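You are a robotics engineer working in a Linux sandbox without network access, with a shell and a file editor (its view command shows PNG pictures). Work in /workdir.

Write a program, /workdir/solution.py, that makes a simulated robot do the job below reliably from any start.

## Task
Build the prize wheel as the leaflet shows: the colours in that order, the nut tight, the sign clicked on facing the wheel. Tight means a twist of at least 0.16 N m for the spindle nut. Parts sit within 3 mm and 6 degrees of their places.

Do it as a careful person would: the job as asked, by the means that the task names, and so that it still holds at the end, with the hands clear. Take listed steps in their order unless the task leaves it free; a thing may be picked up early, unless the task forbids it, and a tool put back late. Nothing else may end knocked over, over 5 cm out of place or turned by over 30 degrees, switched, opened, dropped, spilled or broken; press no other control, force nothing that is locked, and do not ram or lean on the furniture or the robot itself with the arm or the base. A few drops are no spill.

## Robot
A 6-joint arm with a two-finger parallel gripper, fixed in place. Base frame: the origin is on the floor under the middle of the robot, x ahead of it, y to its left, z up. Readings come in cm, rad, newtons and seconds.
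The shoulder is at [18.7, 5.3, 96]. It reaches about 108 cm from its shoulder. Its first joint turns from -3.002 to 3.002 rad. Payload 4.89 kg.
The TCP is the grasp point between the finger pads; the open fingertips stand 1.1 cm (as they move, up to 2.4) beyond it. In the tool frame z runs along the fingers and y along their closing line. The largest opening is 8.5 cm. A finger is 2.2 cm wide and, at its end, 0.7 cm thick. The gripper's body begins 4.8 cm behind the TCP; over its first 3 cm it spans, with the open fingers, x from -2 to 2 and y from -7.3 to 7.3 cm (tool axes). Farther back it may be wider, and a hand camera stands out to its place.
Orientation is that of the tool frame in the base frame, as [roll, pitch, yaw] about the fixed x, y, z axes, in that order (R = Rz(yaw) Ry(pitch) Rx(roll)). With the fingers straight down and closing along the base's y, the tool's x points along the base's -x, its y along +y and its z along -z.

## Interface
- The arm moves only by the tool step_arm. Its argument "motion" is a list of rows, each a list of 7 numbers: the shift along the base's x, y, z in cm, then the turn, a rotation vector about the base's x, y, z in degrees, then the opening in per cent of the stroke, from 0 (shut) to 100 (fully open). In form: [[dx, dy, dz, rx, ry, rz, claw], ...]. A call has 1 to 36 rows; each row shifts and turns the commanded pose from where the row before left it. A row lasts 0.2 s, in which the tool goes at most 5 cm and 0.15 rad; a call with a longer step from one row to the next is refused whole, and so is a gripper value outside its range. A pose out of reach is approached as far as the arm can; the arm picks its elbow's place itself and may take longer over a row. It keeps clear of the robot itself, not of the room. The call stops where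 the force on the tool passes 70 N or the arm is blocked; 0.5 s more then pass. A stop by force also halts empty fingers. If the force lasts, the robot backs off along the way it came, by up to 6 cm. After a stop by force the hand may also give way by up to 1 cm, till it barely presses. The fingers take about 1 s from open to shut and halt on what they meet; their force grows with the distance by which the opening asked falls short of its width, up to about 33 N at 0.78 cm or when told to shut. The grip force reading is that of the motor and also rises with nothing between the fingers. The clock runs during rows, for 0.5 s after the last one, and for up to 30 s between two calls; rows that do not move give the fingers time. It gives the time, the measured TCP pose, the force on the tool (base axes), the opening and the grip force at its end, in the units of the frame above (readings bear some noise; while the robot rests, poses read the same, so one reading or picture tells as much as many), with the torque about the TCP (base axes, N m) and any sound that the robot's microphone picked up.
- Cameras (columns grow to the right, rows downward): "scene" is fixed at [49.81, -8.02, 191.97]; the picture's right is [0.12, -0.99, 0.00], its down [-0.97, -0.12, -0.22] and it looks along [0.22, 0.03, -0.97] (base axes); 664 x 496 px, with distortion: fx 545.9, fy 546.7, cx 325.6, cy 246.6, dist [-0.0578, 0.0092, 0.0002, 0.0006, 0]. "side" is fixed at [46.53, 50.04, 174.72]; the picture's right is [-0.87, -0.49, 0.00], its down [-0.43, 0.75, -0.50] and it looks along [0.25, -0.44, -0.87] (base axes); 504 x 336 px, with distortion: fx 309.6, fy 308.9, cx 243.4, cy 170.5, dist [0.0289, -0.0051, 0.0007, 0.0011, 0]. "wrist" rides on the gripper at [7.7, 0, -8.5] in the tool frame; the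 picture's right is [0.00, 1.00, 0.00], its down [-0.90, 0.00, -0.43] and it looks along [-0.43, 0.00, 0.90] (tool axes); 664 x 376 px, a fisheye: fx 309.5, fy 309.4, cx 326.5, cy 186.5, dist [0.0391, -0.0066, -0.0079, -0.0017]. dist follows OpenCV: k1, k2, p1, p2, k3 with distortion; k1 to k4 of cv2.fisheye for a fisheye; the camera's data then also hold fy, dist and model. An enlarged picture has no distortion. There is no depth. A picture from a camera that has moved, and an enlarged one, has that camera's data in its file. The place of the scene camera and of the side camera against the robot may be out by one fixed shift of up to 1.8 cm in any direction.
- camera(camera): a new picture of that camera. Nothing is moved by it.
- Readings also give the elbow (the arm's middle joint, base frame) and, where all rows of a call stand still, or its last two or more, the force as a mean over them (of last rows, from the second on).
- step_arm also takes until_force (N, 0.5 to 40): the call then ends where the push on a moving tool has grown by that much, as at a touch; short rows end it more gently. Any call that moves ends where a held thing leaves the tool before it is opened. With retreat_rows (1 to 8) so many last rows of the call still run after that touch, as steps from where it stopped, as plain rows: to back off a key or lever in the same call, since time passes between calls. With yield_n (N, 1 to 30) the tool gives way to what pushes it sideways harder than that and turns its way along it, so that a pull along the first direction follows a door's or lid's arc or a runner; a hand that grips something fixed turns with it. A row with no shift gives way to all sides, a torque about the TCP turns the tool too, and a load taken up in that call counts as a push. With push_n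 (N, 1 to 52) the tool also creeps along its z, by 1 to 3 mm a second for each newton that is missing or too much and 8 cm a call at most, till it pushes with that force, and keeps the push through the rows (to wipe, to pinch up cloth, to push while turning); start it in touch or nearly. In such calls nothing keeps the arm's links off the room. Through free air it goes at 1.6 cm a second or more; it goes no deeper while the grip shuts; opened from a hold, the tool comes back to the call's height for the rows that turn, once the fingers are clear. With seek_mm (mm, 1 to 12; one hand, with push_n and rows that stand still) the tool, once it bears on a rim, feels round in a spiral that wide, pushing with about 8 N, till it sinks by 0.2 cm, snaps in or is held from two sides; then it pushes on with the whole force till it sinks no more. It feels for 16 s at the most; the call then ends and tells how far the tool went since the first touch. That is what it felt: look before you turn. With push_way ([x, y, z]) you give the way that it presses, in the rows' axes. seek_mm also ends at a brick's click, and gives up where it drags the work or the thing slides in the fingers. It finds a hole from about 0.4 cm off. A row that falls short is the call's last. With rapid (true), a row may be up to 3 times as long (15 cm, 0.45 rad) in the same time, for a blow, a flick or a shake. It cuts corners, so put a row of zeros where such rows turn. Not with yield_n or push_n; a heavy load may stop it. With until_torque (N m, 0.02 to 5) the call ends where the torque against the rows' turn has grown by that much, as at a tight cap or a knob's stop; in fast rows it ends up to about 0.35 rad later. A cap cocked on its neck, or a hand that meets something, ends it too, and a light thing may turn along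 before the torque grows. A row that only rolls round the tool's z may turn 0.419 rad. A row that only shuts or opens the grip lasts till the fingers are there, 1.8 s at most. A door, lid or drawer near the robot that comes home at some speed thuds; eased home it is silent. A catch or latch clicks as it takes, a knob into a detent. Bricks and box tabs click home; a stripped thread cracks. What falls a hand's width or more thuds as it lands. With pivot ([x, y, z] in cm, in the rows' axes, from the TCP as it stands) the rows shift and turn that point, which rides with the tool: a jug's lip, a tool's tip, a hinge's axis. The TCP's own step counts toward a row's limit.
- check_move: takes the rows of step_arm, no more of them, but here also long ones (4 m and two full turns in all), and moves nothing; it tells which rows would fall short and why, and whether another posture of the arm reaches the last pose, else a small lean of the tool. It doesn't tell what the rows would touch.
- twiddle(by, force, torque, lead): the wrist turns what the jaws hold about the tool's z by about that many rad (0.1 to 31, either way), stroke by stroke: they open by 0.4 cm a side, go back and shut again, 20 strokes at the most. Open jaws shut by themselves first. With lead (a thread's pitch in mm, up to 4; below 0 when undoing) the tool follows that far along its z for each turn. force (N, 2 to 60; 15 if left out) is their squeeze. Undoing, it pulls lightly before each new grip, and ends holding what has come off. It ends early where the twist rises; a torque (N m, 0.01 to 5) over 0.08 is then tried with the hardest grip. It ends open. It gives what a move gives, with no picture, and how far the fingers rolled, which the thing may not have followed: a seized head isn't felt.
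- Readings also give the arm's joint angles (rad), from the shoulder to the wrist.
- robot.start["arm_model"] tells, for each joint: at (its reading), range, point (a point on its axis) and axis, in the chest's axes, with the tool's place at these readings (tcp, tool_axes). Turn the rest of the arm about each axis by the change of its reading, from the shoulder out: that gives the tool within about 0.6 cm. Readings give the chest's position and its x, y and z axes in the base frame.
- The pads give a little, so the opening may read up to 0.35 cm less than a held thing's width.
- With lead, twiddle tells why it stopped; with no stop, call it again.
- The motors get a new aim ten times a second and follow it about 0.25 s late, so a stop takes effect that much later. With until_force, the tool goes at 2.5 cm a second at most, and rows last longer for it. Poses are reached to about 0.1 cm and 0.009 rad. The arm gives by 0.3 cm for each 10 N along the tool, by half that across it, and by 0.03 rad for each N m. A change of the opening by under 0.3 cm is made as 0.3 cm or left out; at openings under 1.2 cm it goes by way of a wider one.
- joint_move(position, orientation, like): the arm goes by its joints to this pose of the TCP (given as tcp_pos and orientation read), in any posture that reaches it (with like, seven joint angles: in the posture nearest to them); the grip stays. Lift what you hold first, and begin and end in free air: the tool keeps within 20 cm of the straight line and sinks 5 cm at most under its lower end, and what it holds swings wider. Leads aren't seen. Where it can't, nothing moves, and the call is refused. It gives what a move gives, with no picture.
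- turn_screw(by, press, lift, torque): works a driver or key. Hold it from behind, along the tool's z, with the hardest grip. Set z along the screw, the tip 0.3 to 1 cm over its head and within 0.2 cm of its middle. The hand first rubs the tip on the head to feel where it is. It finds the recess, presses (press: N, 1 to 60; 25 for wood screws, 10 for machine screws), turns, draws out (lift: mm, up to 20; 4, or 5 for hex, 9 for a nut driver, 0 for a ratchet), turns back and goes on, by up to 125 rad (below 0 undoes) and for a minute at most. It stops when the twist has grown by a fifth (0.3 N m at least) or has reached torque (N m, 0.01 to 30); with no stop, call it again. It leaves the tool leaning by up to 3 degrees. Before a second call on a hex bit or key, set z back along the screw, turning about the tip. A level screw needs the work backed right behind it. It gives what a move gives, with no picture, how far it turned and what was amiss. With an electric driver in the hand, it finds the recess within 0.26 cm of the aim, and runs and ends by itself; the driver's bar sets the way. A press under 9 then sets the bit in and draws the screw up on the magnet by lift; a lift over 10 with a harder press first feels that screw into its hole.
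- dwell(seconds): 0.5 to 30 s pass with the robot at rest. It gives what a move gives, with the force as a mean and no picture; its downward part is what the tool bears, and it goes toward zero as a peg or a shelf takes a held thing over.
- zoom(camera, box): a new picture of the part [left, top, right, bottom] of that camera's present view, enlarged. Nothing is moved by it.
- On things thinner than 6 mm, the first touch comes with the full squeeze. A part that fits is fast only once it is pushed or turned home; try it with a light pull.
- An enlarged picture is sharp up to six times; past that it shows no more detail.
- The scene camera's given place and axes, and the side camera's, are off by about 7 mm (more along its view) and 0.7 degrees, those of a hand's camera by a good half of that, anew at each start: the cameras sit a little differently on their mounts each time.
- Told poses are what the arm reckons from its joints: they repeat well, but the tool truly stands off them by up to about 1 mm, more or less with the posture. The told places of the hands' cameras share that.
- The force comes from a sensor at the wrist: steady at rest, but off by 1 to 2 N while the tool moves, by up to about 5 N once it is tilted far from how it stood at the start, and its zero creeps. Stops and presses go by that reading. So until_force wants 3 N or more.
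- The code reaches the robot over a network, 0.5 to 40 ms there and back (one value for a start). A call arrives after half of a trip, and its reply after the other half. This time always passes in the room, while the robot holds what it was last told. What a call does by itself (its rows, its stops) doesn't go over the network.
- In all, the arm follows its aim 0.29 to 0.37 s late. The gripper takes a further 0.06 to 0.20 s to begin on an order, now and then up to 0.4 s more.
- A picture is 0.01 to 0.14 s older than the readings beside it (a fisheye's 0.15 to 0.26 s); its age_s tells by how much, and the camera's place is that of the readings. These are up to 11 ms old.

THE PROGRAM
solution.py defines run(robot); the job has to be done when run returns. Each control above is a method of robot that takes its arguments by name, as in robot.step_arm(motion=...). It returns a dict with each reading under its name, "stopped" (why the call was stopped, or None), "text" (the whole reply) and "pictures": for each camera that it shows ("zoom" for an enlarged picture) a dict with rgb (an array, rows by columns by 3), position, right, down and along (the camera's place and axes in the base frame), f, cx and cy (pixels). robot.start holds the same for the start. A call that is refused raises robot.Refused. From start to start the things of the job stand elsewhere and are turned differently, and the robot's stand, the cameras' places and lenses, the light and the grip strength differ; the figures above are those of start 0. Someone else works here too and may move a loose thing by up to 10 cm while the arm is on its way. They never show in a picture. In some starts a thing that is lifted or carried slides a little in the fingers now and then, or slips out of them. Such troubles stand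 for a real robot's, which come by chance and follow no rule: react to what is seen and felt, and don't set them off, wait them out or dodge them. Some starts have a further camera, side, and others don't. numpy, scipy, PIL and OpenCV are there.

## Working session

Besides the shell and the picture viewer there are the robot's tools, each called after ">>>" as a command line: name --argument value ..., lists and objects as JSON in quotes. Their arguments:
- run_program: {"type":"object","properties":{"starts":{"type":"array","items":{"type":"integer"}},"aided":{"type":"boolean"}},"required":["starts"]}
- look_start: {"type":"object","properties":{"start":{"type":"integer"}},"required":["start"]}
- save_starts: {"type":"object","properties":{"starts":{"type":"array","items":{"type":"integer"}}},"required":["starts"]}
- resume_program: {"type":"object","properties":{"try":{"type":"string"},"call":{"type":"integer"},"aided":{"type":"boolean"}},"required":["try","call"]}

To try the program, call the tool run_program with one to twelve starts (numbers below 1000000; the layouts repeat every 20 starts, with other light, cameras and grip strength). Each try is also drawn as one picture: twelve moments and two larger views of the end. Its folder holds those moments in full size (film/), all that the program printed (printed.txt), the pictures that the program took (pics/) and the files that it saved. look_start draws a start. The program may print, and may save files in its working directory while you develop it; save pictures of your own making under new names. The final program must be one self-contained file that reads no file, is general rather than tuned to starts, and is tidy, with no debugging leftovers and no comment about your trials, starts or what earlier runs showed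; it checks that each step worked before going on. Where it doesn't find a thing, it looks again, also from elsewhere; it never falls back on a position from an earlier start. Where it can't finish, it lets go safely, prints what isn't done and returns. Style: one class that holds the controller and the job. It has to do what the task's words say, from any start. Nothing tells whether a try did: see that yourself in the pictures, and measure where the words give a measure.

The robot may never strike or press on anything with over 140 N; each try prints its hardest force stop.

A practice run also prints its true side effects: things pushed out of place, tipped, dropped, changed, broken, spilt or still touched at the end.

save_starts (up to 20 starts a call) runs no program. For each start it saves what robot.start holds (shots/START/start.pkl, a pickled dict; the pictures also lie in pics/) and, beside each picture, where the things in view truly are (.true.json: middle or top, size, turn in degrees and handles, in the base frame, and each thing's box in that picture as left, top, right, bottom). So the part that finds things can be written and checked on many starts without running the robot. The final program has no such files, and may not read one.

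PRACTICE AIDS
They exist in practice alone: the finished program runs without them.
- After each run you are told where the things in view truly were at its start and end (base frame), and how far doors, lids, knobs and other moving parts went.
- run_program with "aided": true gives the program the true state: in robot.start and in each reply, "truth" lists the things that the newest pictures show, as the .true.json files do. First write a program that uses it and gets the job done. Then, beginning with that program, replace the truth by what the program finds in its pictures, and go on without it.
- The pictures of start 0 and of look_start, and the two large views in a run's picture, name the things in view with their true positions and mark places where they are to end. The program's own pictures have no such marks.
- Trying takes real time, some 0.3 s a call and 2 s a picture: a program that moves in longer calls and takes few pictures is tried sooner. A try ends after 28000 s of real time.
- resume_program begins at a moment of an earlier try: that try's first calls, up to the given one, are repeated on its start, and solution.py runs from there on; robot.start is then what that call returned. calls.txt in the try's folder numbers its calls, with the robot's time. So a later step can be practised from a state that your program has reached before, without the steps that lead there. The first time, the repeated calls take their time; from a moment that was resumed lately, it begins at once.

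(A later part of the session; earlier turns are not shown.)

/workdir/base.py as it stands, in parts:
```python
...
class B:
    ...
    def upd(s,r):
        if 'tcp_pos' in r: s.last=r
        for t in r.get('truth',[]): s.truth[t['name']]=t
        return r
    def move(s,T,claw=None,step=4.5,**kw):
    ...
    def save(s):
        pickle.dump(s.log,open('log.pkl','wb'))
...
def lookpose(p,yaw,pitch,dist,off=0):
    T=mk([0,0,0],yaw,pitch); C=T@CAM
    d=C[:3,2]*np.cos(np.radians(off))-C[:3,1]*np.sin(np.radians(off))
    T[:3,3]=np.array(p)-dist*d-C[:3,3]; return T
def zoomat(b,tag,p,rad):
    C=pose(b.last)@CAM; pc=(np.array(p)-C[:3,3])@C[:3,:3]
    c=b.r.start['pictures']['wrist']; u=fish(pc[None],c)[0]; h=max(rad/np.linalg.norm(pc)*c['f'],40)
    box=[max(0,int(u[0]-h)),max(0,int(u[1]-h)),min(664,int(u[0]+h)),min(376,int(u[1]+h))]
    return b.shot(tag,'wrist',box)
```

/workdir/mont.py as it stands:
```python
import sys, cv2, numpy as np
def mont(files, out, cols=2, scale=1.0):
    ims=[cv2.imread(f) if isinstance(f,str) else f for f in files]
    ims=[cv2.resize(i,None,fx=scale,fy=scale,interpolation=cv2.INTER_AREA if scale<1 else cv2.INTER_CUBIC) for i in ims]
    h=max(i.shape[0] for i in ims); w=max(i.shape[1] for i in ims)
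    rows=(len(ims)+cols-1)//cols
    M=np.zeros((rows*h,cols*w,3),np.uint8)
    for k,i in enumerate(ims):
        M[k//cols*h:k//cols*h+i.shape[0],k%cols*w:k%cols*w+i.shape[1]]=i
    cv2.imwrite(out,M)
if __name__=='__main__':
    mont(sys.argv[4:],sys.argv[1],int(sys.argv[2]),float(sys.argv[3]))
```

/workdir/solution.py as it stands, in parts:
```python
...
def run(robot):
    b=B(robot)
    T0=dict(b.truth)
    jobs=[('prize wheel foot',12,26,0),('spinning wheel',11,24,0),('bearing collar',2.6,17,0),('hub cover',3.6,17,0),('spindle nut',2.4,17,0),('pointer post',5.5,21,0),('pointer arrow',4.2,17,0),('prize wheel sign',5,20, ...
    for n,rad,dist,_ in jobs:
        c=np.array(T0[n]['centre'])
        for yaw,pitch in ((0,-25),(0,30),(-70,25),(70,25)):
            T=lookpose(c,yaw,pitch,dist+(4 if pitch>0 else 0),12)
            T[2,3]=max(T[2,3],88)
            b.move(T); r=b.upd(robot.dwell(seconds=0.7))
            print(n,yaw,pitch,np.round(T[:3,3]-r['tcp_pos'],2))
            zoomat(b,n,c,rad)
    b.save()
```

View /workdir/v/a.png

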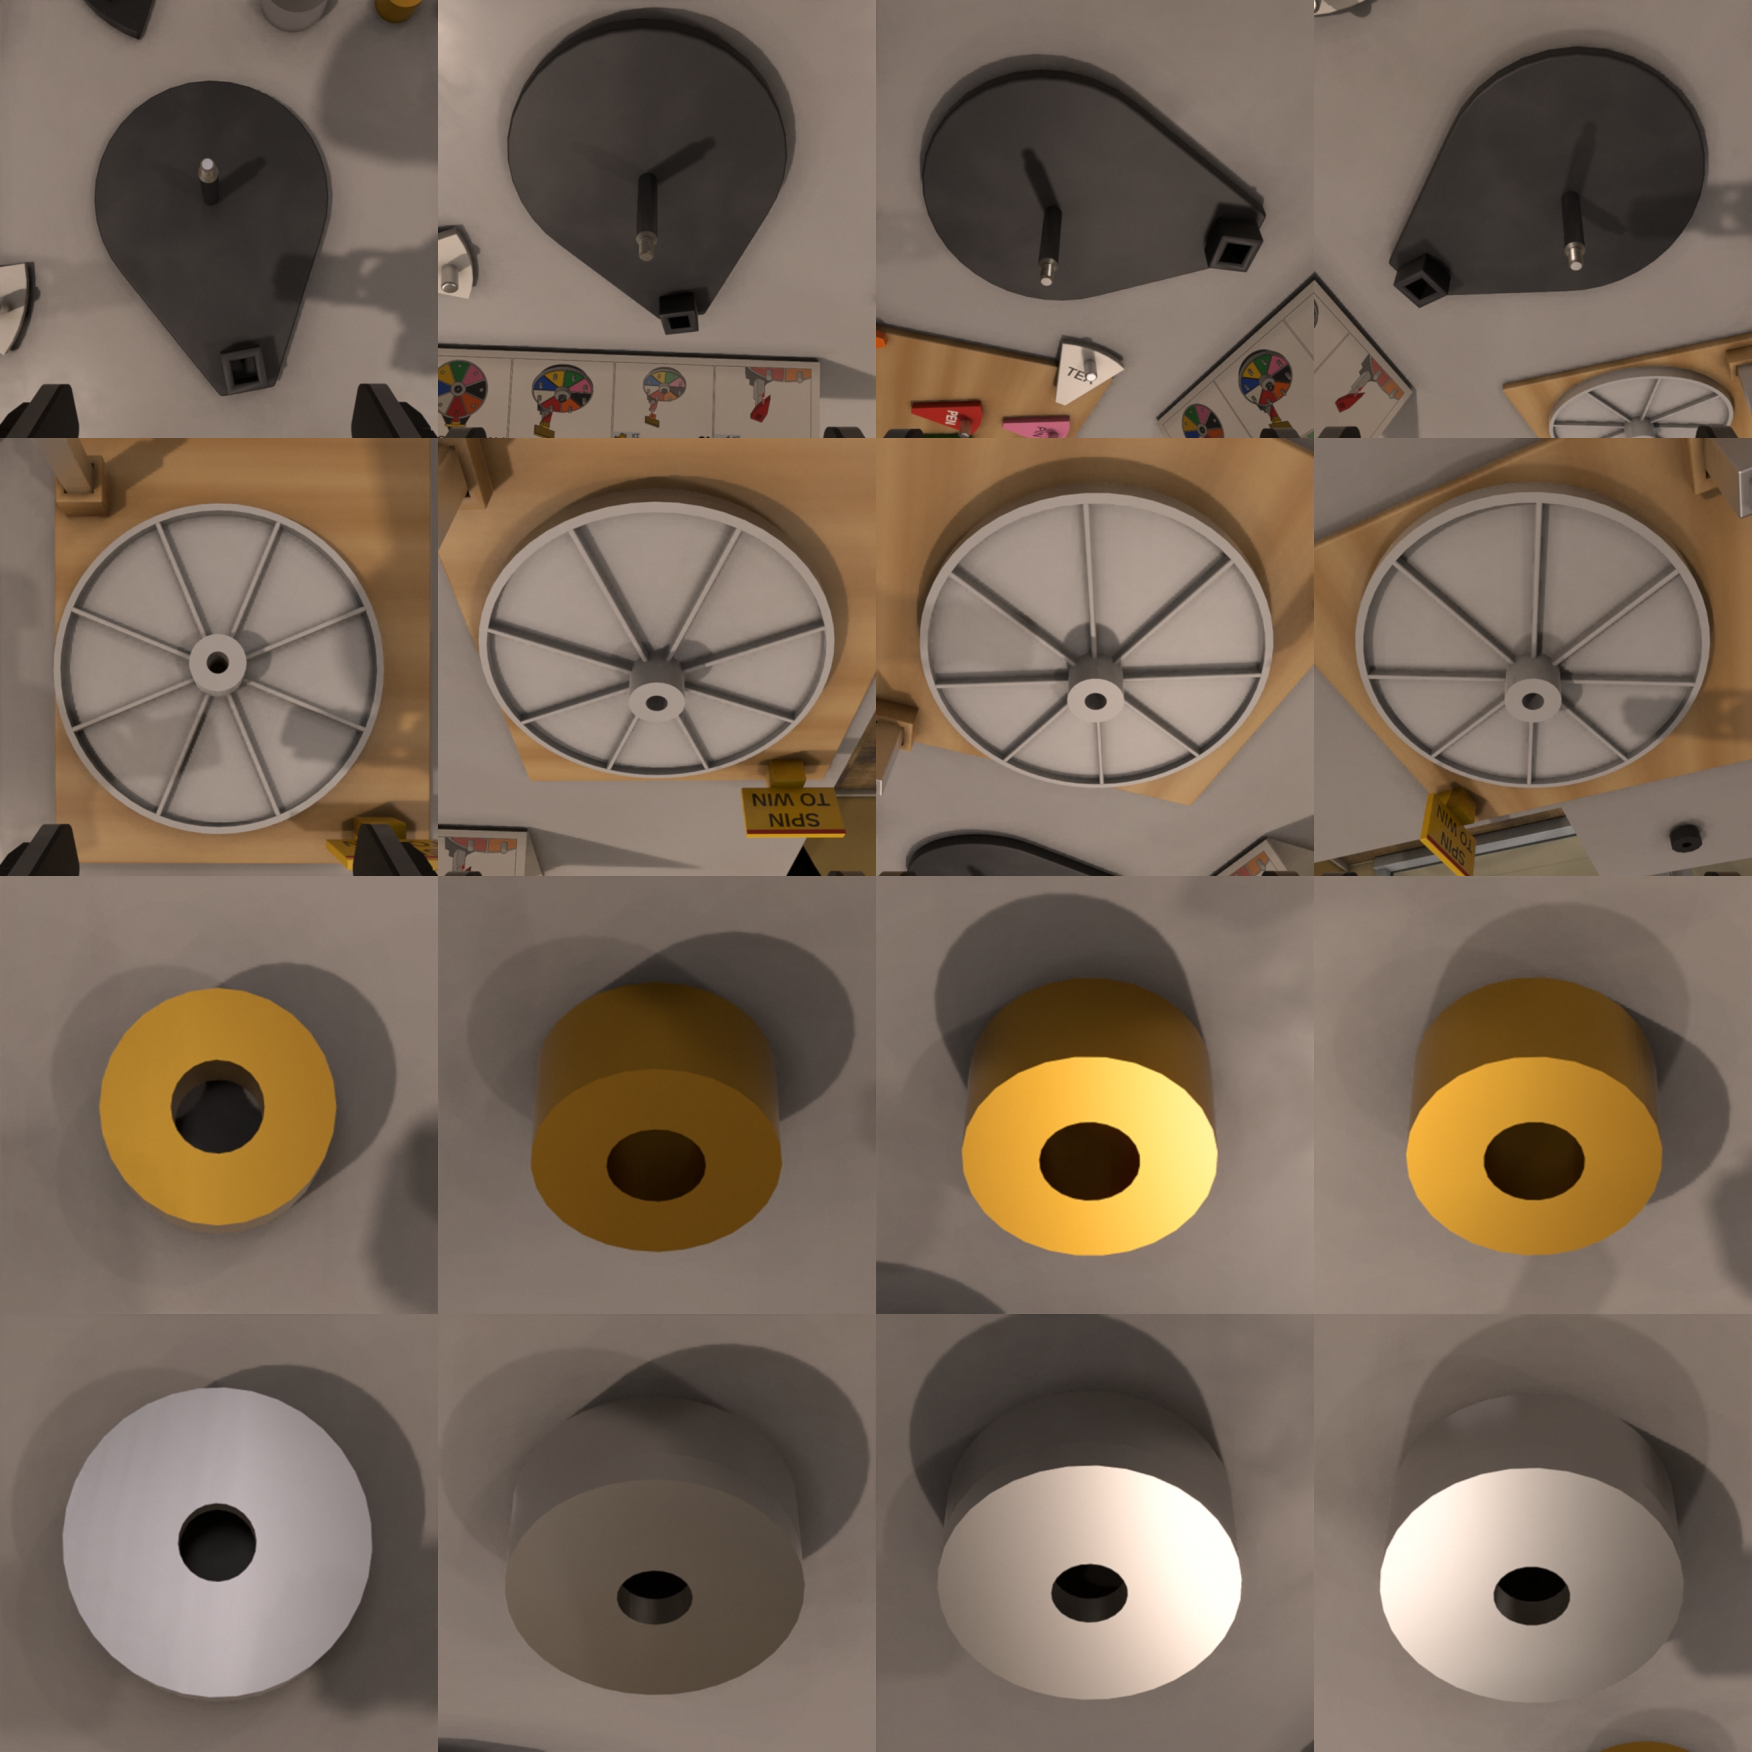

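View /workdir/v/b.png

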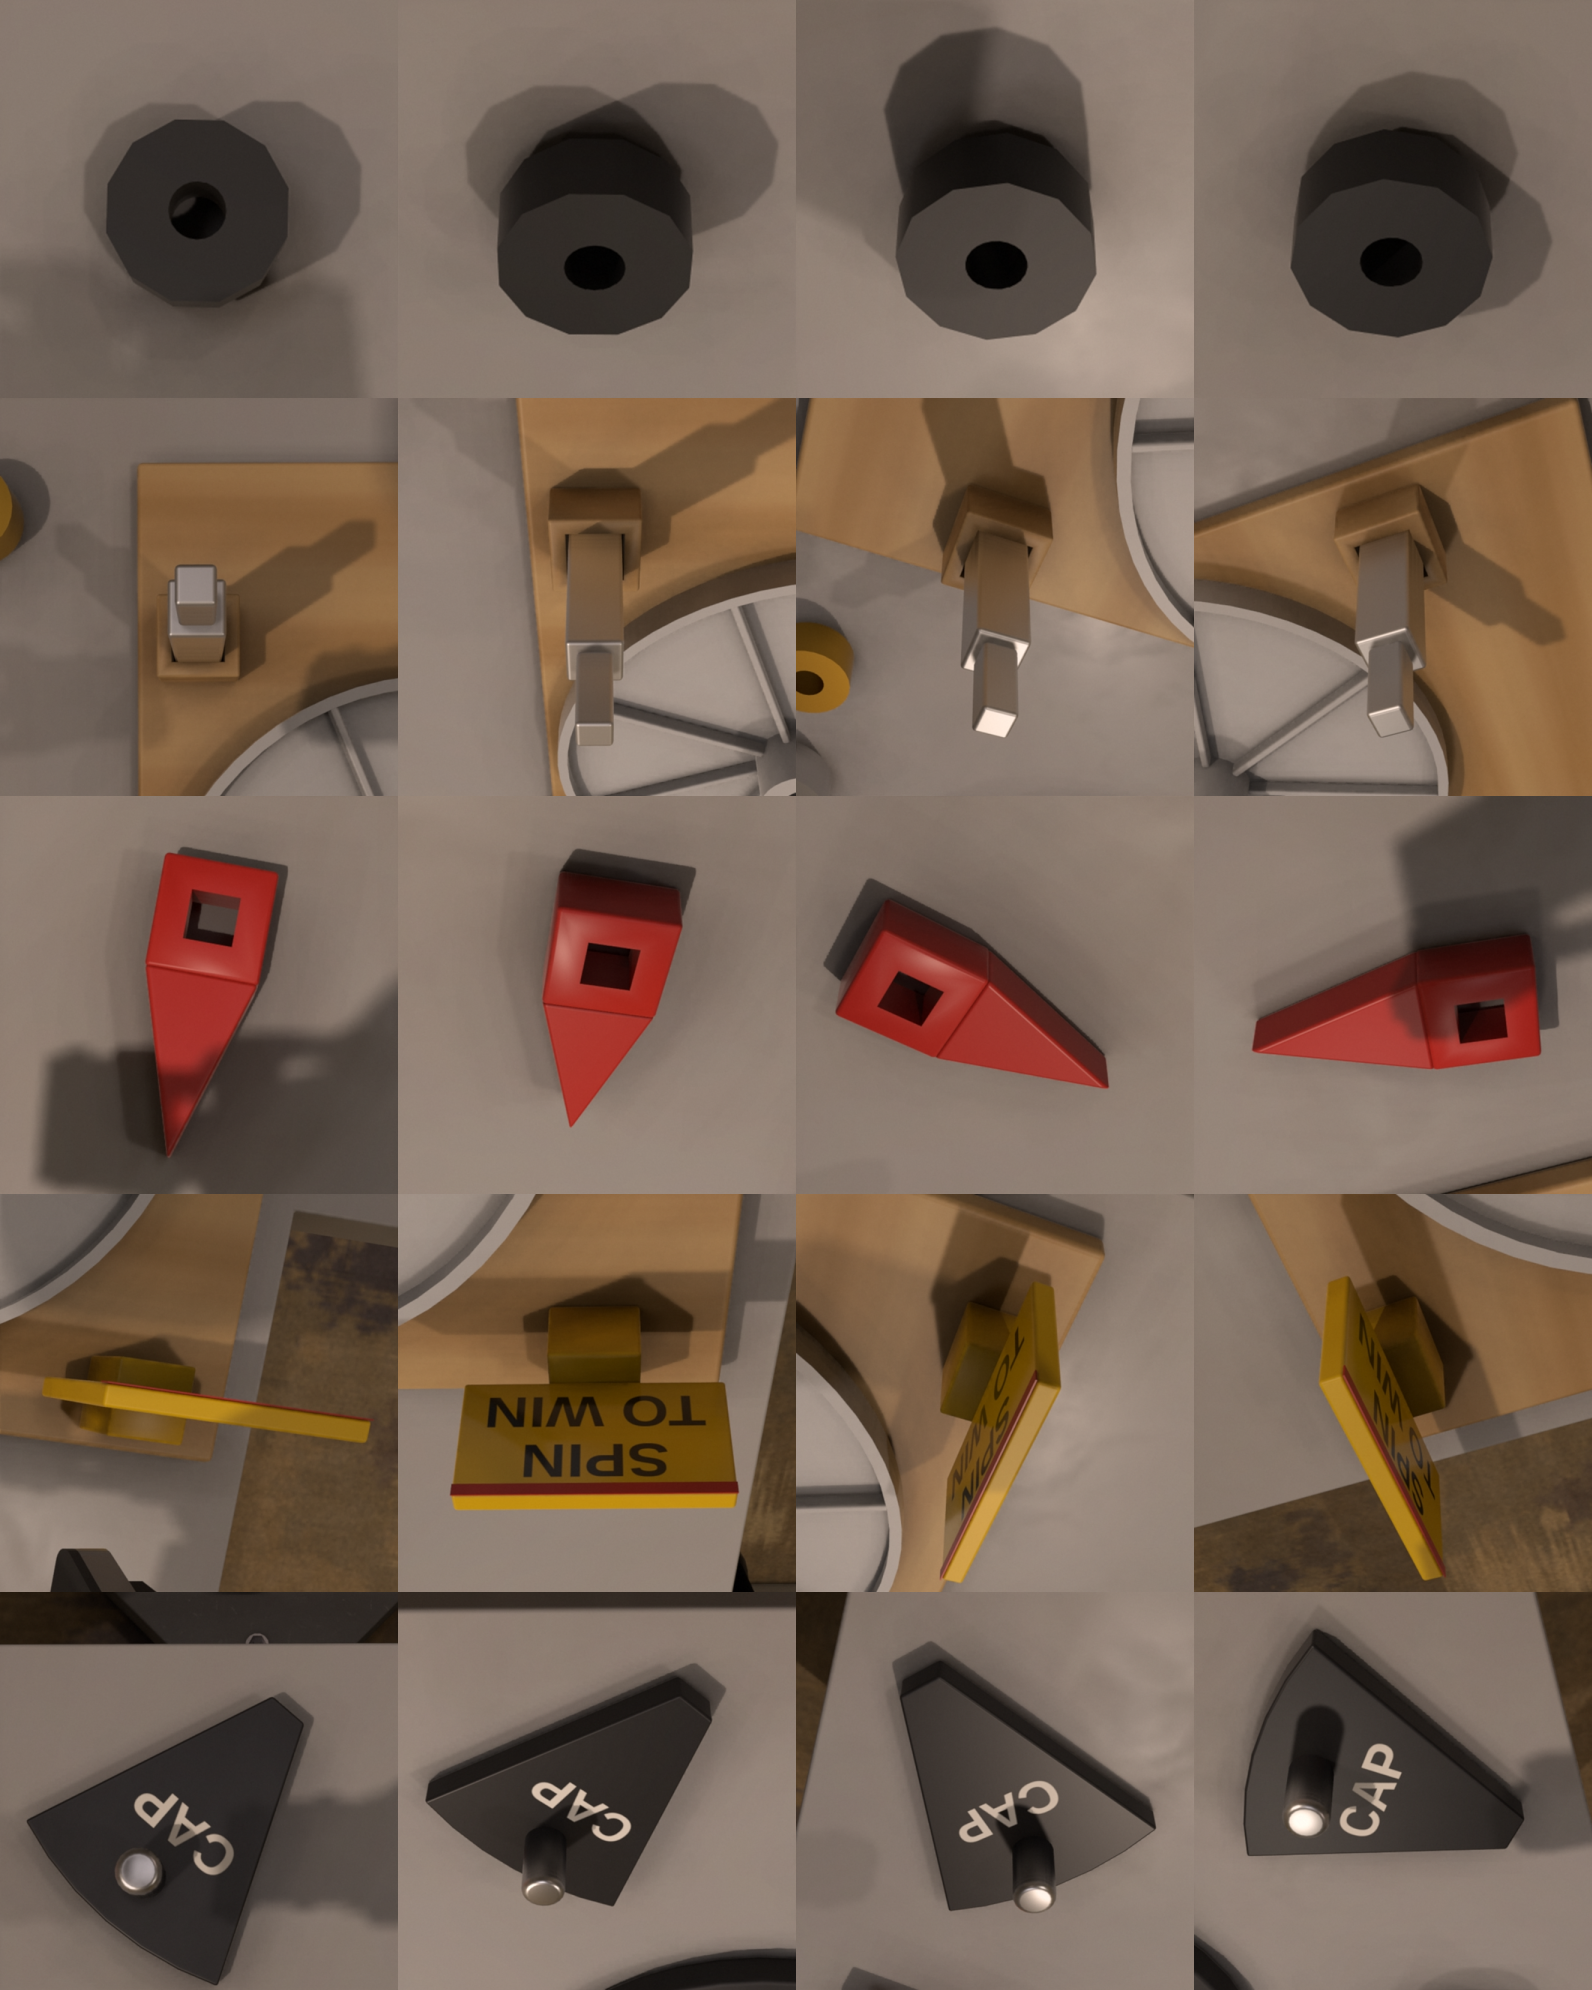

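```bash
cd /workdir
cat > vis.py <<'E'
import numpy as np, cv2
from scipy.spatial.transform import Rotation

def frame(p=(0,0,0), turn=(0,0,0)):
    T=np.eye(4); T[:3,:3]=Rotation.from_rotvec(turn).as_matrix(); T[:3,3]=p; return T
def inv(T):
    I=np.eye(4); I[:3,:3]=T[:3,:3].T; I[:3,3]=-T[:3,:3].T@T[:3,3]; return I
def apply(T,P): return P@T[:3,:3].T+T[:3,3]
def unit(v): return v/np.maximum(np.linalg.norm(v,axis=-1,keepdims=True),1e-12)
def circle(r,n=48,at=(0,0),a0=0.0):
    a=a0+np.arange(n)*2*np.pi/n; return np.c_[at[0]+r*np.cos(a),at[1]+r*np.sin(a)]
def rect(w,h,at=(0,0)):
    return np.array([[-w,-h],[w,-h],[w,h],[-w,h]])/2+at

def piece(outline,z0,z1,step,solid=True,rims=(0,1),sides=True,T=None,counts=None):
    """rows: point(3) tangent(3) normalA(3) normalB(3) smooth(1)"""
    a=np.asarray(outline,float); b=np.roll(a,-1,0); L=np.linalg.norm(b-a,axis=1); t=(b-a)/L[:,None]
    n=np.c_[t[:,1],-t[:,0],np.zeros(len(a))]; rows=[]
    cum=np.r_[0,np.cumsum(L)]
    m=counts(lambda:max(12,int(cum[-1]/step)))
    s=(np.arange(m)+0.5)/m*cum[-1]; k=np.searchsorted(cum,s)-1
    p=a[k]+t[k]*(s-cum[k])[:,None]
    for r in rims:
        rows.append(np.c_[p,np.full(m,(z0,z1)[r]),t[k],np.zeros(m),n[k],np.tile([0,0,2*r-1],(m,1)),np.zeros(m)])
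    if sides:
        m=counts(lambda:max(1,int((z1-z0)/step))); z=z0+(np.arange(m)+0.5)/m*(z1-z0)
        for i in range(len(a)):
            rows.append(np.c_[np.tile(a[i],(m,1)),z,np.tile([0,0,1,*n[i-1],*n[i],n[i-1]@n[i]>0.85],(m,1))])
    E=np.vstack(rows) if rows else np.zeros((0,13))
    S=np.vstack([np.c_[n,(n[:,:2]*a).sum(1)],[0,0,1,z1],[0,0,-1,-z0]])
    if T is not None:
        E[:,:3]=apply(T,E[:,:3])
        for j in (3,6,9): E[:,j:j+3]=E[:,j:j+3]@T[:3,:3].T
        S=moved(S,T)
    return E,[S] if solid else []
def moved(S,T):
    n=S[:,:3]@T[:3,:3].T; return np.c_[n,S[:,3]+n@T[:3,3]]
def hidden(P,eye,solids,margin=-0.03):
    out=np.zeros(len(P),bool)
    for S in solids:
        h=P@S[:,:3].T-S[:,3]-margin; e=S[:,:3]@eye-S[:,3]-margin
        d=h-e; d[np.abs(d)<1e-9]=1e-9; t=h/d
        out|=np.where(d>0,t,0).max(1).clip(0)<np.where(d<0,t,1).min(1).clip(None,1)
    return out
def visible(E,solids,eye):
    v=eye-E[:,:3]; a=(v*E[:,6:9]).sum(1); b=(v*E[:,9:12]).sum(1)
    ok=np.flatnonzero((E[:,12]==0)|(a*b<0))
    return ok[~hidden(E[ok,:3],eye,solids)]
def project(view,C,P):
    q=(P-C[:3,3])@C[:3,:3]; return q[:,:2]/q[:,2:]*view['f']+[view['cx'],view['cy']]
def prep(p):
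    v=dict(p); v['img']=np.log(cv2.GaussianBlur(p['rgb'].astype(np.float32),(0,0),0.8)+12)
    C=np.eye(4); C[:3,0]=p['right']; C[:3,1]=p['down']; C[:3,2]=p['along']; C[:3,3]=p['position']; v['C']=C
    return v
def edges_along(view,u,nrm,reach,K=4):
    s=np.arange(-reach-2,reach+3,dtype=np.float32); tg=np.c_[-nrm[:,1],nrm[:,0]]
    prof=0
    for o in (-4,-2,0,2,4):
        q=(u[:,None]+s[None,:,None]*nrm[:,None]+o*tg[:,None]).astype(np.float32)
        prof=prof+cv2.remap(view['img'],q[...,0],q[...,1],cv2.INTER_LINEAR,borderMode=cv2.BORDER_REPLICATE)/5
    prof=np.exp(prof)
    g=np.linalg.norm(prof[:,2:]-prof[:,:-2],axis=2); lum=np.linalg.norm(cv2.blur(prof,(5,1))[:,1:-1],axis=2)
    pk=np.where((g[:,1:-1]>=g[:,:-2])&(g[:,1:-1]>g[:,2:]),g[:,1:-1]/lum[:,1:-1],0)
    idx=np.argsort(-pk,axis=1)[:,:K]; r=np.arange(len(u))[:,None]
    a,b,c=g[r,idx],g[r,idx+1],g[r,idx+2]
    off=idx-reach+np.clip(0.5*(a-c)/np.minimum(a-2*b+c,-1e-6),-.5,.5)
    st=pk[r,idx]
    return off,np.clip((st-0.012)/0.06,0,1)
E
cat > geo.py <<'E'
from vis import *
import pickle,sys
from scipy.optimize import least_squares
P0=dict(
 foot=dict(R=8.49,t=0.8,ye=14.3,we=2.0,rs=0.6,zs=6.4,rt=0.4,zt=7.8,sy=12.8,sw=2.9,sh=2.8,hw=1.7),
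 wheel=dict(R=9.99,Ri=9.55,zr=1.1,zf=0.4,rh=1.6,zh=3.0,ri=0.63,rw=0.25,zb=1.0),
 collar=dict(R=1.6,h=1.6,ri=0.63), cover=dict(R=2.5,h=2.0,ri=0.63), nut=dict(R=1.4,h=1.5,ri=0.42,zb=0.5,Rb=1.15),
 post=dict(w=1.6,z1=5.9,w2=1.0,z2=8.6),
 arrow=dict(w=2.5,h=1.2,hw=1.08,tip=5.15,z0=0.4,z1=1.2,wt=2.4),
 sign=dict(w=2.5,h=2.3,W=7.0,t=0.6,H=6.0,z0=2.3),
 wedge=dict(R=9.4,y0=1.8,off=0.22,t=0.6,py=7.6,pr=0.55,ph=2.8))
def build(kind,p,cache):
    it=iter(range(999))
    def counts(f):
        i=next(it)
        if i not in cache: cache[i]=f()
        return cache[i]
    g=type('G',(),p); L=[]
    def add(*a,**k): L.append(piece(*a,counts=counts,**k))
    if kind=='foot':
        d=np.hypot(g.we,g.ye); a0=np.arctan2(g.ye,g.we)-np.arccos(g.R/d); a=np.linspace(np.pi-a0,2*np.pi+a0,60)
        add(np.vstack([np.c_[g.R*np.cos(a),g.R*np.sin(a)],[[g.we,g.ye],[-g.we,g.ye]]]),0,g.t,0.4)
        add(circle(g.rs,32),g.t,g.zs,0.2); add(circle(g.rt,32),g.zs,g.zt,0.15,rims=(1,))
        add(rect(g.sw,g.sw,(0,g.sy)),g.t,g.sh,0.2); add(rect(g.hw,g.hw,(0,g.sy)),g.t,g.sh,0.2,solid=False,rims=(1,),sides=False)
    if kind=='wheel':
        add(circle(g.R,96),0,g.zf,0.5,rims=(0,),sides=False); add(circle(g.R,96),0,g.zr,0.4,solid=False,rims=(1,),sides=False)
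        add(circle(g.Ri,96),g.zf,g.zr,0.5,solid=False,rims=(1,),sides=False)
        add(circle(g.rh),g.zb,g.zh,0.2,rims=(1,)); add(circle(g.ri),0,g.zh,0.15,solid=False,rims=(1,),sides=False)
        for k in range(8): add(rect(g.rw,7.6,(0,5.6)),g.zf,g.zb,0.5,rims=(1,),sides=False,T=frame(turn=(0,0,np.pi/8+k*np.pi/4)))
    if kind in('collar','cover'):
        add(circle(g.R,64),0,g.h,0.12); add(circle(g.ri),0,g.h,0.1,solid=False,sides=False)
    if kind=='nut':
        add(circle(g.R,12),g.zb,g.h,0.1); add(circle(g.Rb,48),0,g.zb,0.1,rims=(0,)); add(circle(g.ri),0,g.h,0.1,solid=False,sides=False)
    if kind=='post':
        add(rect(g.w,g.w),1.6,g.z1,0.15,rims=(1,)); add(rect(g.w2,g.w2),g.z1,g.z2,0.12)
    if kind=='arrow':
        add(rect(g.w,g.w),0,g.h,0.12); add(rect(g.hw,g.hw),0,g.h,0.1,solid=False,rims=(1,),sides=False)
        add([[0,-g.tip],[g.wt/2,-g.w/2],[-g.wt/2,-g.w/2]],g.z0,g.z1,0.12)
    if kind=='sign':
        add(rect(g.w,g.w),0,g.h,0.15); add(rect(g.W,g.t),g.z0,g.H,0.15)
    if kind=='wedge':
        h=np.pi/8; am=h-np.arcsin(g.off/g.R); a=np.linspace(-am,am,16); x0=g.y0*np.tan(h)-g.off/np.cos(h)
        add(np.vstack([[[-x0,g.y0],[x0,g.y0]],np.c_[-g.R*np.sin(a),g.R*np.cos(a)]]),0,g.t,0.15)
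        add(circle(g.pr,32,(0,g.py)),g.t,g.ph-0.15,0.15,rims=(0,)); add(circle(g.pr-0.14,32,(0,g.py)),g.t,g.ph,0.15,rims=(1,),sides=False)
    return np.vstack([e for e,s in L]),[x for e,s in L for x in s]
KIND={'prize wheel foot':'foot','spinning wheel':'wheel','bearing collar':'collar','hub cover':'cover','spindle nut':'nut','pointer post':'post','pointer arrow':'arrow','prize wheel sign':'sign','black prize wedge':'wedge'}
CEN=dict(foot=(0,2.9,3.9),wheel=(0,0,1.5),collar=(0,0,.8),cover=(0,0,1),nut=(0,0,.75),post=(0,0,4.3),arrow=(0,-1.95,.6),sign=(0,0,3),wedge=(0,5.6,1.4))
if __name__=='__main__':
    L=[prep(p) for p in pickle.load(open('runs/004_start2/log.pkl','rb'))]
    kinds=list(P0); cache={k:{} for k in kinds}; T0={}
    for v in L:
        v['kind']=k=KIND[v['tag']]; t=v['truth'][v['tag']]
        T0[k]=frame(t['centre'],(0,0,np.radians(t['yaw'])))@frame(-np.array(CEN[k]))
    # parameters: handeye 6, per kind pose (x,y,z,yaw) + shape, per view offsets 3
    names=[('he',i) for i in range(6)]+[(k,i) for k in kinds for i in range(4)]+[(k,n) for k in kinds for n in P0[k]]+[('v%d'%j,i) for j in range(len(L)) for i in range(3)]
    ix={n:i for i,n in enumerate(names)}; x=np.zeros(len(names))
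    def geom(x,k):
        E,S=build(k,{n:P0[k][n]+x[ix[k,n]] for n in P0[k]},cache[k]); i=ix[k,0]
        return E,S,frame(x[i:i+3])@T0[k]@frame(turn=(0,0,x[i+3]))
    def cam(x,j): i=ix['v%d'%j,0]; return frame(x[i:i+3])@L[j]['C']@frame(x[:3],x[3:6])
    for it,(mm,shape_sig,use) in enumerate([(5,1e-3,2),(4,1e-3,2),(3,1e-3,9),(3,.02,9),(2,.05,9),(2,.3,9),(1.5,.3,9),(1,.3,9),(.7,.3,9),(.5,.3,9),(.4,.3,9),(.3,.3,9)]):
        blocks=[]
        for k in kinds[:use]:
            E,S,T=geom(x,k); cols=[i for i,n in enumerate(names) if n[0] in('he',k)]
            pert={}
            for c in cols:
                y=x.copy(); y[c]+=1e-4; pert[c]=(y,geom(y,k))
            for j,v in enumerate(L):
                if v['kind']!=k: continue
                C=cam(x,j); vi=visible(E,S,apply(inv(T),C[:3,3])); W=apply(T,E[vi,:3]); u=project(v,C,W)
                ok=(u>8).all(1)&(u<655).all(1); vi,W,u=vi[ok],W[ok],u[ok]
                t=unit(project(v,C,W+0.01*E[vi,3:6]@T[:3,:3].T)-u); n=np.c_[t[:,1],-t[:,0]]
                ppc=v['f']/np.linalg.norm(W.mean(0)-C[:3,3]); sig=max(mm/20*ppc,0.7)
                off,st=edges_along(v,u,n,int(2.5*sig)+3); J=np.zeros((len(u),len(x)))
                for c,(y,(E2,_,T2)) in pert.items(): J[:,c]=((project(v,cam(y,j),apply(T2,E2[vi,:3]))-u)*n).sum(1)/1e-4
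                for c in range(ix['v%d'%j,0],ix['v%d'%j,0]+3):
                    y=x.copy(); y[c]+=1e-4; J[:,c]=((project(v,cam(y,j),W)-u)*n).sum(1)/1e-4
                blocks.append((J,off,st,sig,ppc)); v['u']=u
        pr=np.array([(0.5 if n[1]<3 else .01) if n[0]=='he' else (0.03 if it>3 else 1e-3) if n[0][0]=='v' else ((.1,.1,.02,.02)[n[1]]) if isinstance(n[1],int) else shape_sig for n in names])
        d=np.zeros(len(x))
        for _ in range(12):
            H=np.diag(1/pr**2); g=-(x)/pr**2
            for J,off,st,sig,ppc in blocks:
                w=st*np.exp(-0.5*((off-(J@d)[:,None])/sig)**2); w/=w.sum(1,keepdims=True)+0.15; s2=(0.02*ppc)**2+sig**2*.25
                H+=J.T@(J*w.sum(1)[:,None])/s2; g+=J.T@(w*off).sum(1)/s2
            d=np.linalg.solve(H,g)
        x+=d
    print('he',x[:6].round(4))
    for k in kinds: print(k,x[ix[k,0]:ix[k,0]+4].round(3),{n:round(float(P0[k][n]+x[ix[k,n]]),3) for n in P0[k]})
    print(np.round(x[ix['v0',0]:].reshape(-1,3).std(0),3))
    ims=[]
    for v in L:
        im=v['rgb'][:,:,::-1].copy(); im=(255*(im/255)**.6).astype(np.uint8)
        for a in v['u']: cv2.circle(im,(int(a[0]*16),int(a[1]*16)),22,(0,255,0),-1,cv2.LINE_AA,4)
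        ims.append(im)
    from mont import mont
    mont(ims[2::4],'v/a.png',3,0.9)
E
time python3 geo.py
```

```text
he [ 0.1997 -0.1689  0.0488  0.0022 -0.0068  0.0032]
foot [ 0.059 -0.06  -0.035 -0.006] {'R': 8.357, 't': 1.318, 'ye': 14.159, 'we': 1.959, 'rs': 0.588, 'zs': 6.519, 'rt': 0.283, 'zt': 7.904, 'sy': 12.341, 'sw': 2.782, 'sh': 3.258, 'hw': 1.648}
wheel [ 0.058 -0.044  0.007 -0.001] {'R': 9.998, 'Ri': 9.581, 'zr': 1.163, 'zf': 0.4, 'rh': 1.6, 'zh': 2.962, 'ri': 0.608, 'rw': 0.237, 'zb': 1.118}
collar [ 0.002  0.001 -0.01   0.002] {'R': 1.594, 'h': 1.596, 'ri': 0.63}
cover [-0.008  0.006 -0.009 -0.009] {'R': 2.494, 'h': 1.989, 'ri': 0.628}
nut [ 0.067 -0.02   0.011 -0.004] {'R': 1.403, 'h': 1.51, 'ri': 0.43, 'zb': 0.406, 'Rb': 1.14}
post [ 0.049 -0.035  0.    -0.005] {'w': 1.554, 'z1': 5.964, 'w2': 0.957, 'z2': 8.546}
arrow [ 0.019 -0.063  0.009  0.007] {'w': 2.421, 'h': 1.167, 'hw': 1.049, 'tip': 5.145, 'z0': 0.009, 'z1': 1.139, 'wt': 2.394}
sign [ 0.065 -0.045  0.009 -0.   ] {'w': 2.419, 'h': 1.944, 'W': 6.945, 't': 0.555, 'H': 5.934, 'z0': 2.005}
wedge [ 0.098 -0.064 -0.027 -0.001] {'R': 9.315, 'y0': 1.83, 'off': 0.187, 't': 0.856, 'py': 7.75, 'pr': 0.594, 'ph': 2.786}
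[0.018 0.019 0.029]
real	0m7.415s
user	0m10.405s
sys	0m0.462s
```

View /workdir/v/a.png

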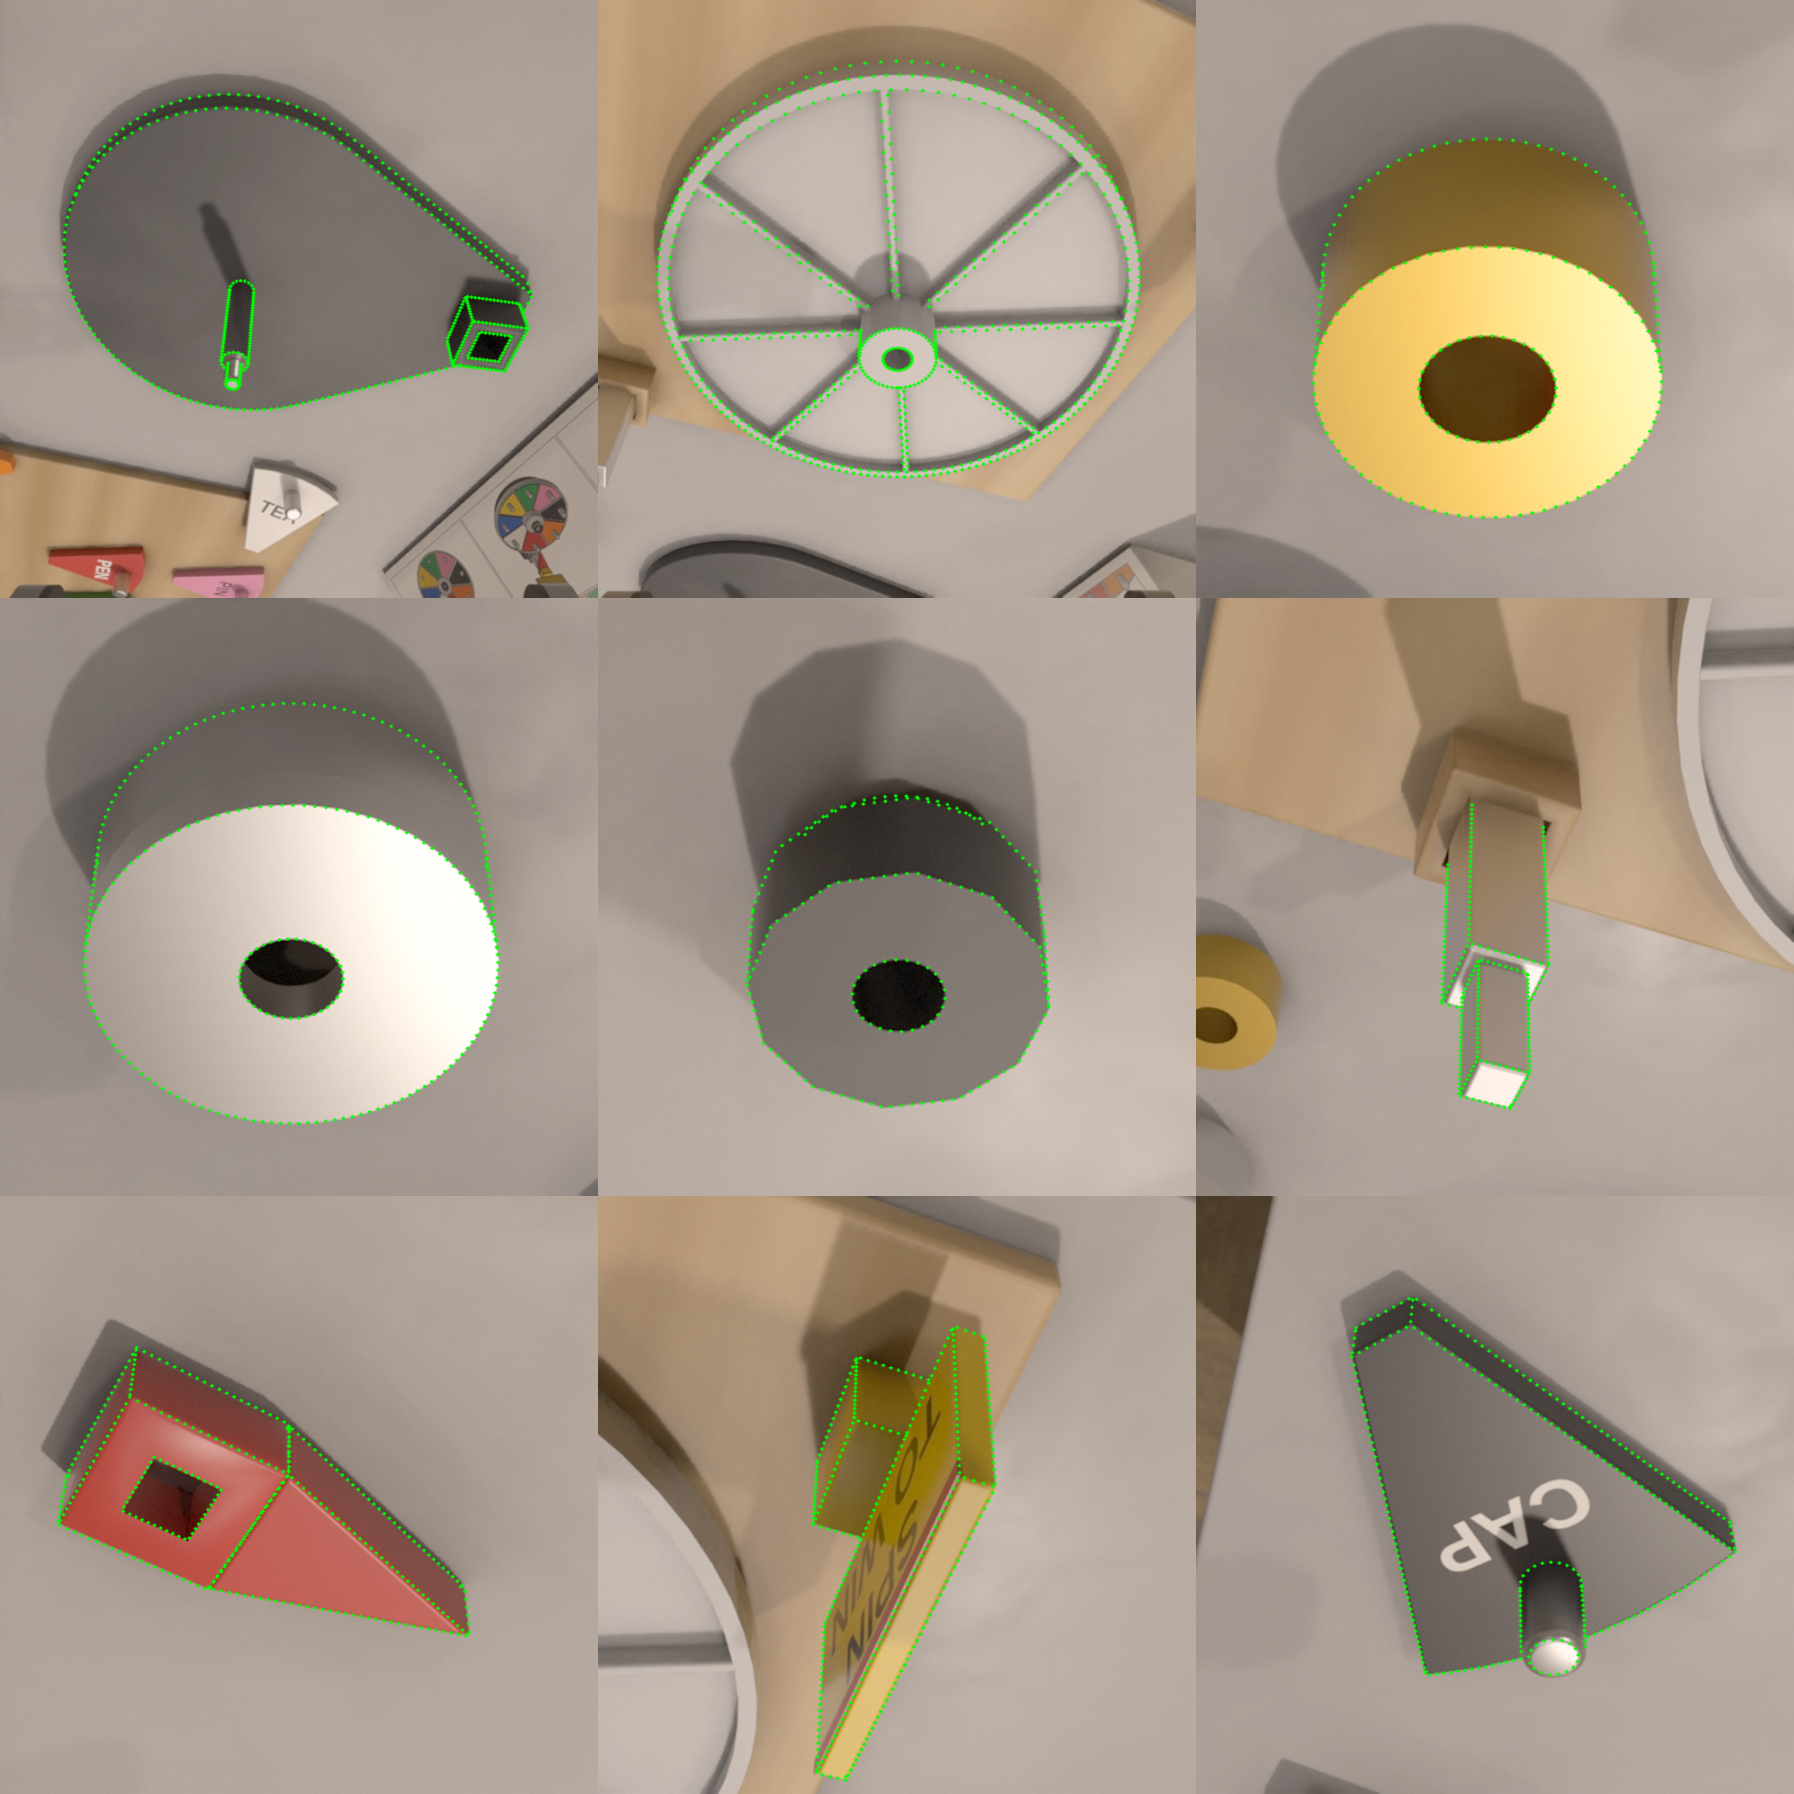

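```bash
cd /workdir; cat base.py > solution.py; cat >> solution.py <<'E'
def run(robot):
    b=B(robot)
    T0=dict(b.truth)
    def at(n,l):
        t=T0[n]; return np.array(t['centre'])+Rot.from_euler('z',t['yaw'],degrees=True).apply(l)
    F='prize wheel foot'
    jobs=[(F,at(F,[0,-2.9,2.5]),2.2,17,((0,35),(-60,30),(60,30))),
          (F,at(F,[0,9.5,-1.5]),3.5,18,((0,-20),(-70,10),(70,10))),
          (F,at(F,[0,0,-3]),13,28,((0,-25),(-70,20),(70,20),(0,25))),
          ('spindle nut',at('spindle nut',[0,0,0]),2.4,18,((0,-25),(-90,25),(90,25))),
          ('prize wheel sign',at('prize wheel sign',[0,0,0]),5,26,((20,10),(90,25),(-30,25))),
          ('spinning wheel',at('spinning wheel',[0,0,0]),22,45,((0,-25),(30,10))),
          ('red prize wedge',at('red prize wedge',[0,0,0]),22,45,((0,-25),(-30,10))),
          ('red prize wedge',at('red prize wedge',[0,0,0]),5,18,((0,-25),(0,35),(-80,30),(80,30))),
          ('leaflet',np.array([102,5,87]),26,50,((0,20),(-25,15),(25,15))),
          ]
    for n,c,rad,dist,vs in jobs:
        for yaw,pitch in vs:
            T=lookpose(c,yaw,pitch,dist+(4 if pitch>0 else 0),12)
            T[2,3]=max(T[2,3],88)
            b.move(T); r=b.upd(robot.dwell(seconds=0.7))
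            zoomat(b,n,c,rad)
    b.save()
E
```

```text
(no output)
```

>>> run_program --starts '[13]' --aided true

```text
start 13: the program ran to its end; ended at 111 s after 81 calls; force stops 0; side effects: none; picture: runs/005_start13/film.png
truly, at the start (base frame, cm): prize wheel foot middle [72.7, 7.2, 78.9], turned -107.0 degrees; bearing collar middle [56.6, 51.4, 75.8], turned 158.0 degrees; spinning wheel middle [73.3, 34.7, 77.4], turned -90.0 degrees; red prize wedge middle [70.2, -26.2, 77.3], turned -90.0 degrees; white prize wedge middle [80.2, -18.3, 77.3], turned -90.0 degrees; blue prize wedge middle [71.5, -35.0, 77.3], turned -79.0 degrees; yellow prize wedge middle [81.7, -9.7, 76.4], turned -88.0 degrees; green prize wedge middle [63.8, -47.3, 76.4], turned -27.0 degrees; pink prize wedge middle [83.5, -29.1, 77.3], turned 103.0 degrees; black prize wedge middle [70.2, -18.3, 77.3], turned -90.0 degrees; orange prize wedge middle [57.0, -11.5, 76.8], turned 125.0 degrees; hub cover middle [55.1, 15.2, 76.0], turned 4.0 degrees; pointer post middle [62.0, 26.4, 80.2], turned -90.0 degrees; pointer arrow middle [55.4, -31.3, 76.5], turned -57.0 degrees; spindle nut middle [53.9, 34.3, 76.3], turned -96.0 degrees; prize wheel sign middle [90.0, 43.2, 76.0], turned -3.0 degrees
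truly, at the end (base frame, cm): prize wheel foot middle [72.7, 7.2, 78.9], turned -107.0 degrees; bearing collar middle [56.6, 51.4, 75.8], turned 158.0 degrees; spinning wheel middle [73.3, 34.7, 77.4], turned -90.0 degrees; red prize wedge middle [70.2, -26.2, 77.3], turned -90.0 degrees; white prize wedge middle [80.2, -18.3, 77.3], turned -90.0 degrees; blue prize wedge middle [71.5, -35.0, 77.3], turned -79.0 degrees; yellow prize wedge middle [81.7, -9.7, 76.4], turned -88.0 degrees; green prize wedge middle [63.8, -47.3, 76.4], turned -27.0 degrees; pink prize wedge middle [83.5, -29.1, 77.3], turned 103.0 degrees; black prize wedge middle [70.2, -18.3, 77.3], turned -90.0 degrees; orange prize wedge middle [57.0, -11.5, 76.8], turned 125.0 degrees; hub cover middle [55.1, 15.2, 76.0], turned 4.0 degrees; pointer post middle [62.0, 26.4, 80.2], turned -90.0 degrees; pointer arrow middle [55.4, -31.3, 76.5], turned -57.0 degrees; spindle nut middle [53.9, 34.3, 76.3], turned -96.0 degrees; prize wheel sign middle [90.0, 43.2, 76.0], turned -3.0 degrees
```

```bash
cd /workdir; python3 - <<'E'
import pickle,cv2,numpy as np
from mont import mont
L=pickle.load(open('runs/005_start13/log.pkl','rb'))
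ims=[(255*(p['rgb'][:,:,::-1]/255)**.6).astype(np.uint8) for p in L]
mont([ims[i] for i in (0,1,3,4,10,11,12,13,14,16,18,21,22,24,25,8)],'v/a.png',4,0.7)
E
```

```text
(no output)
```

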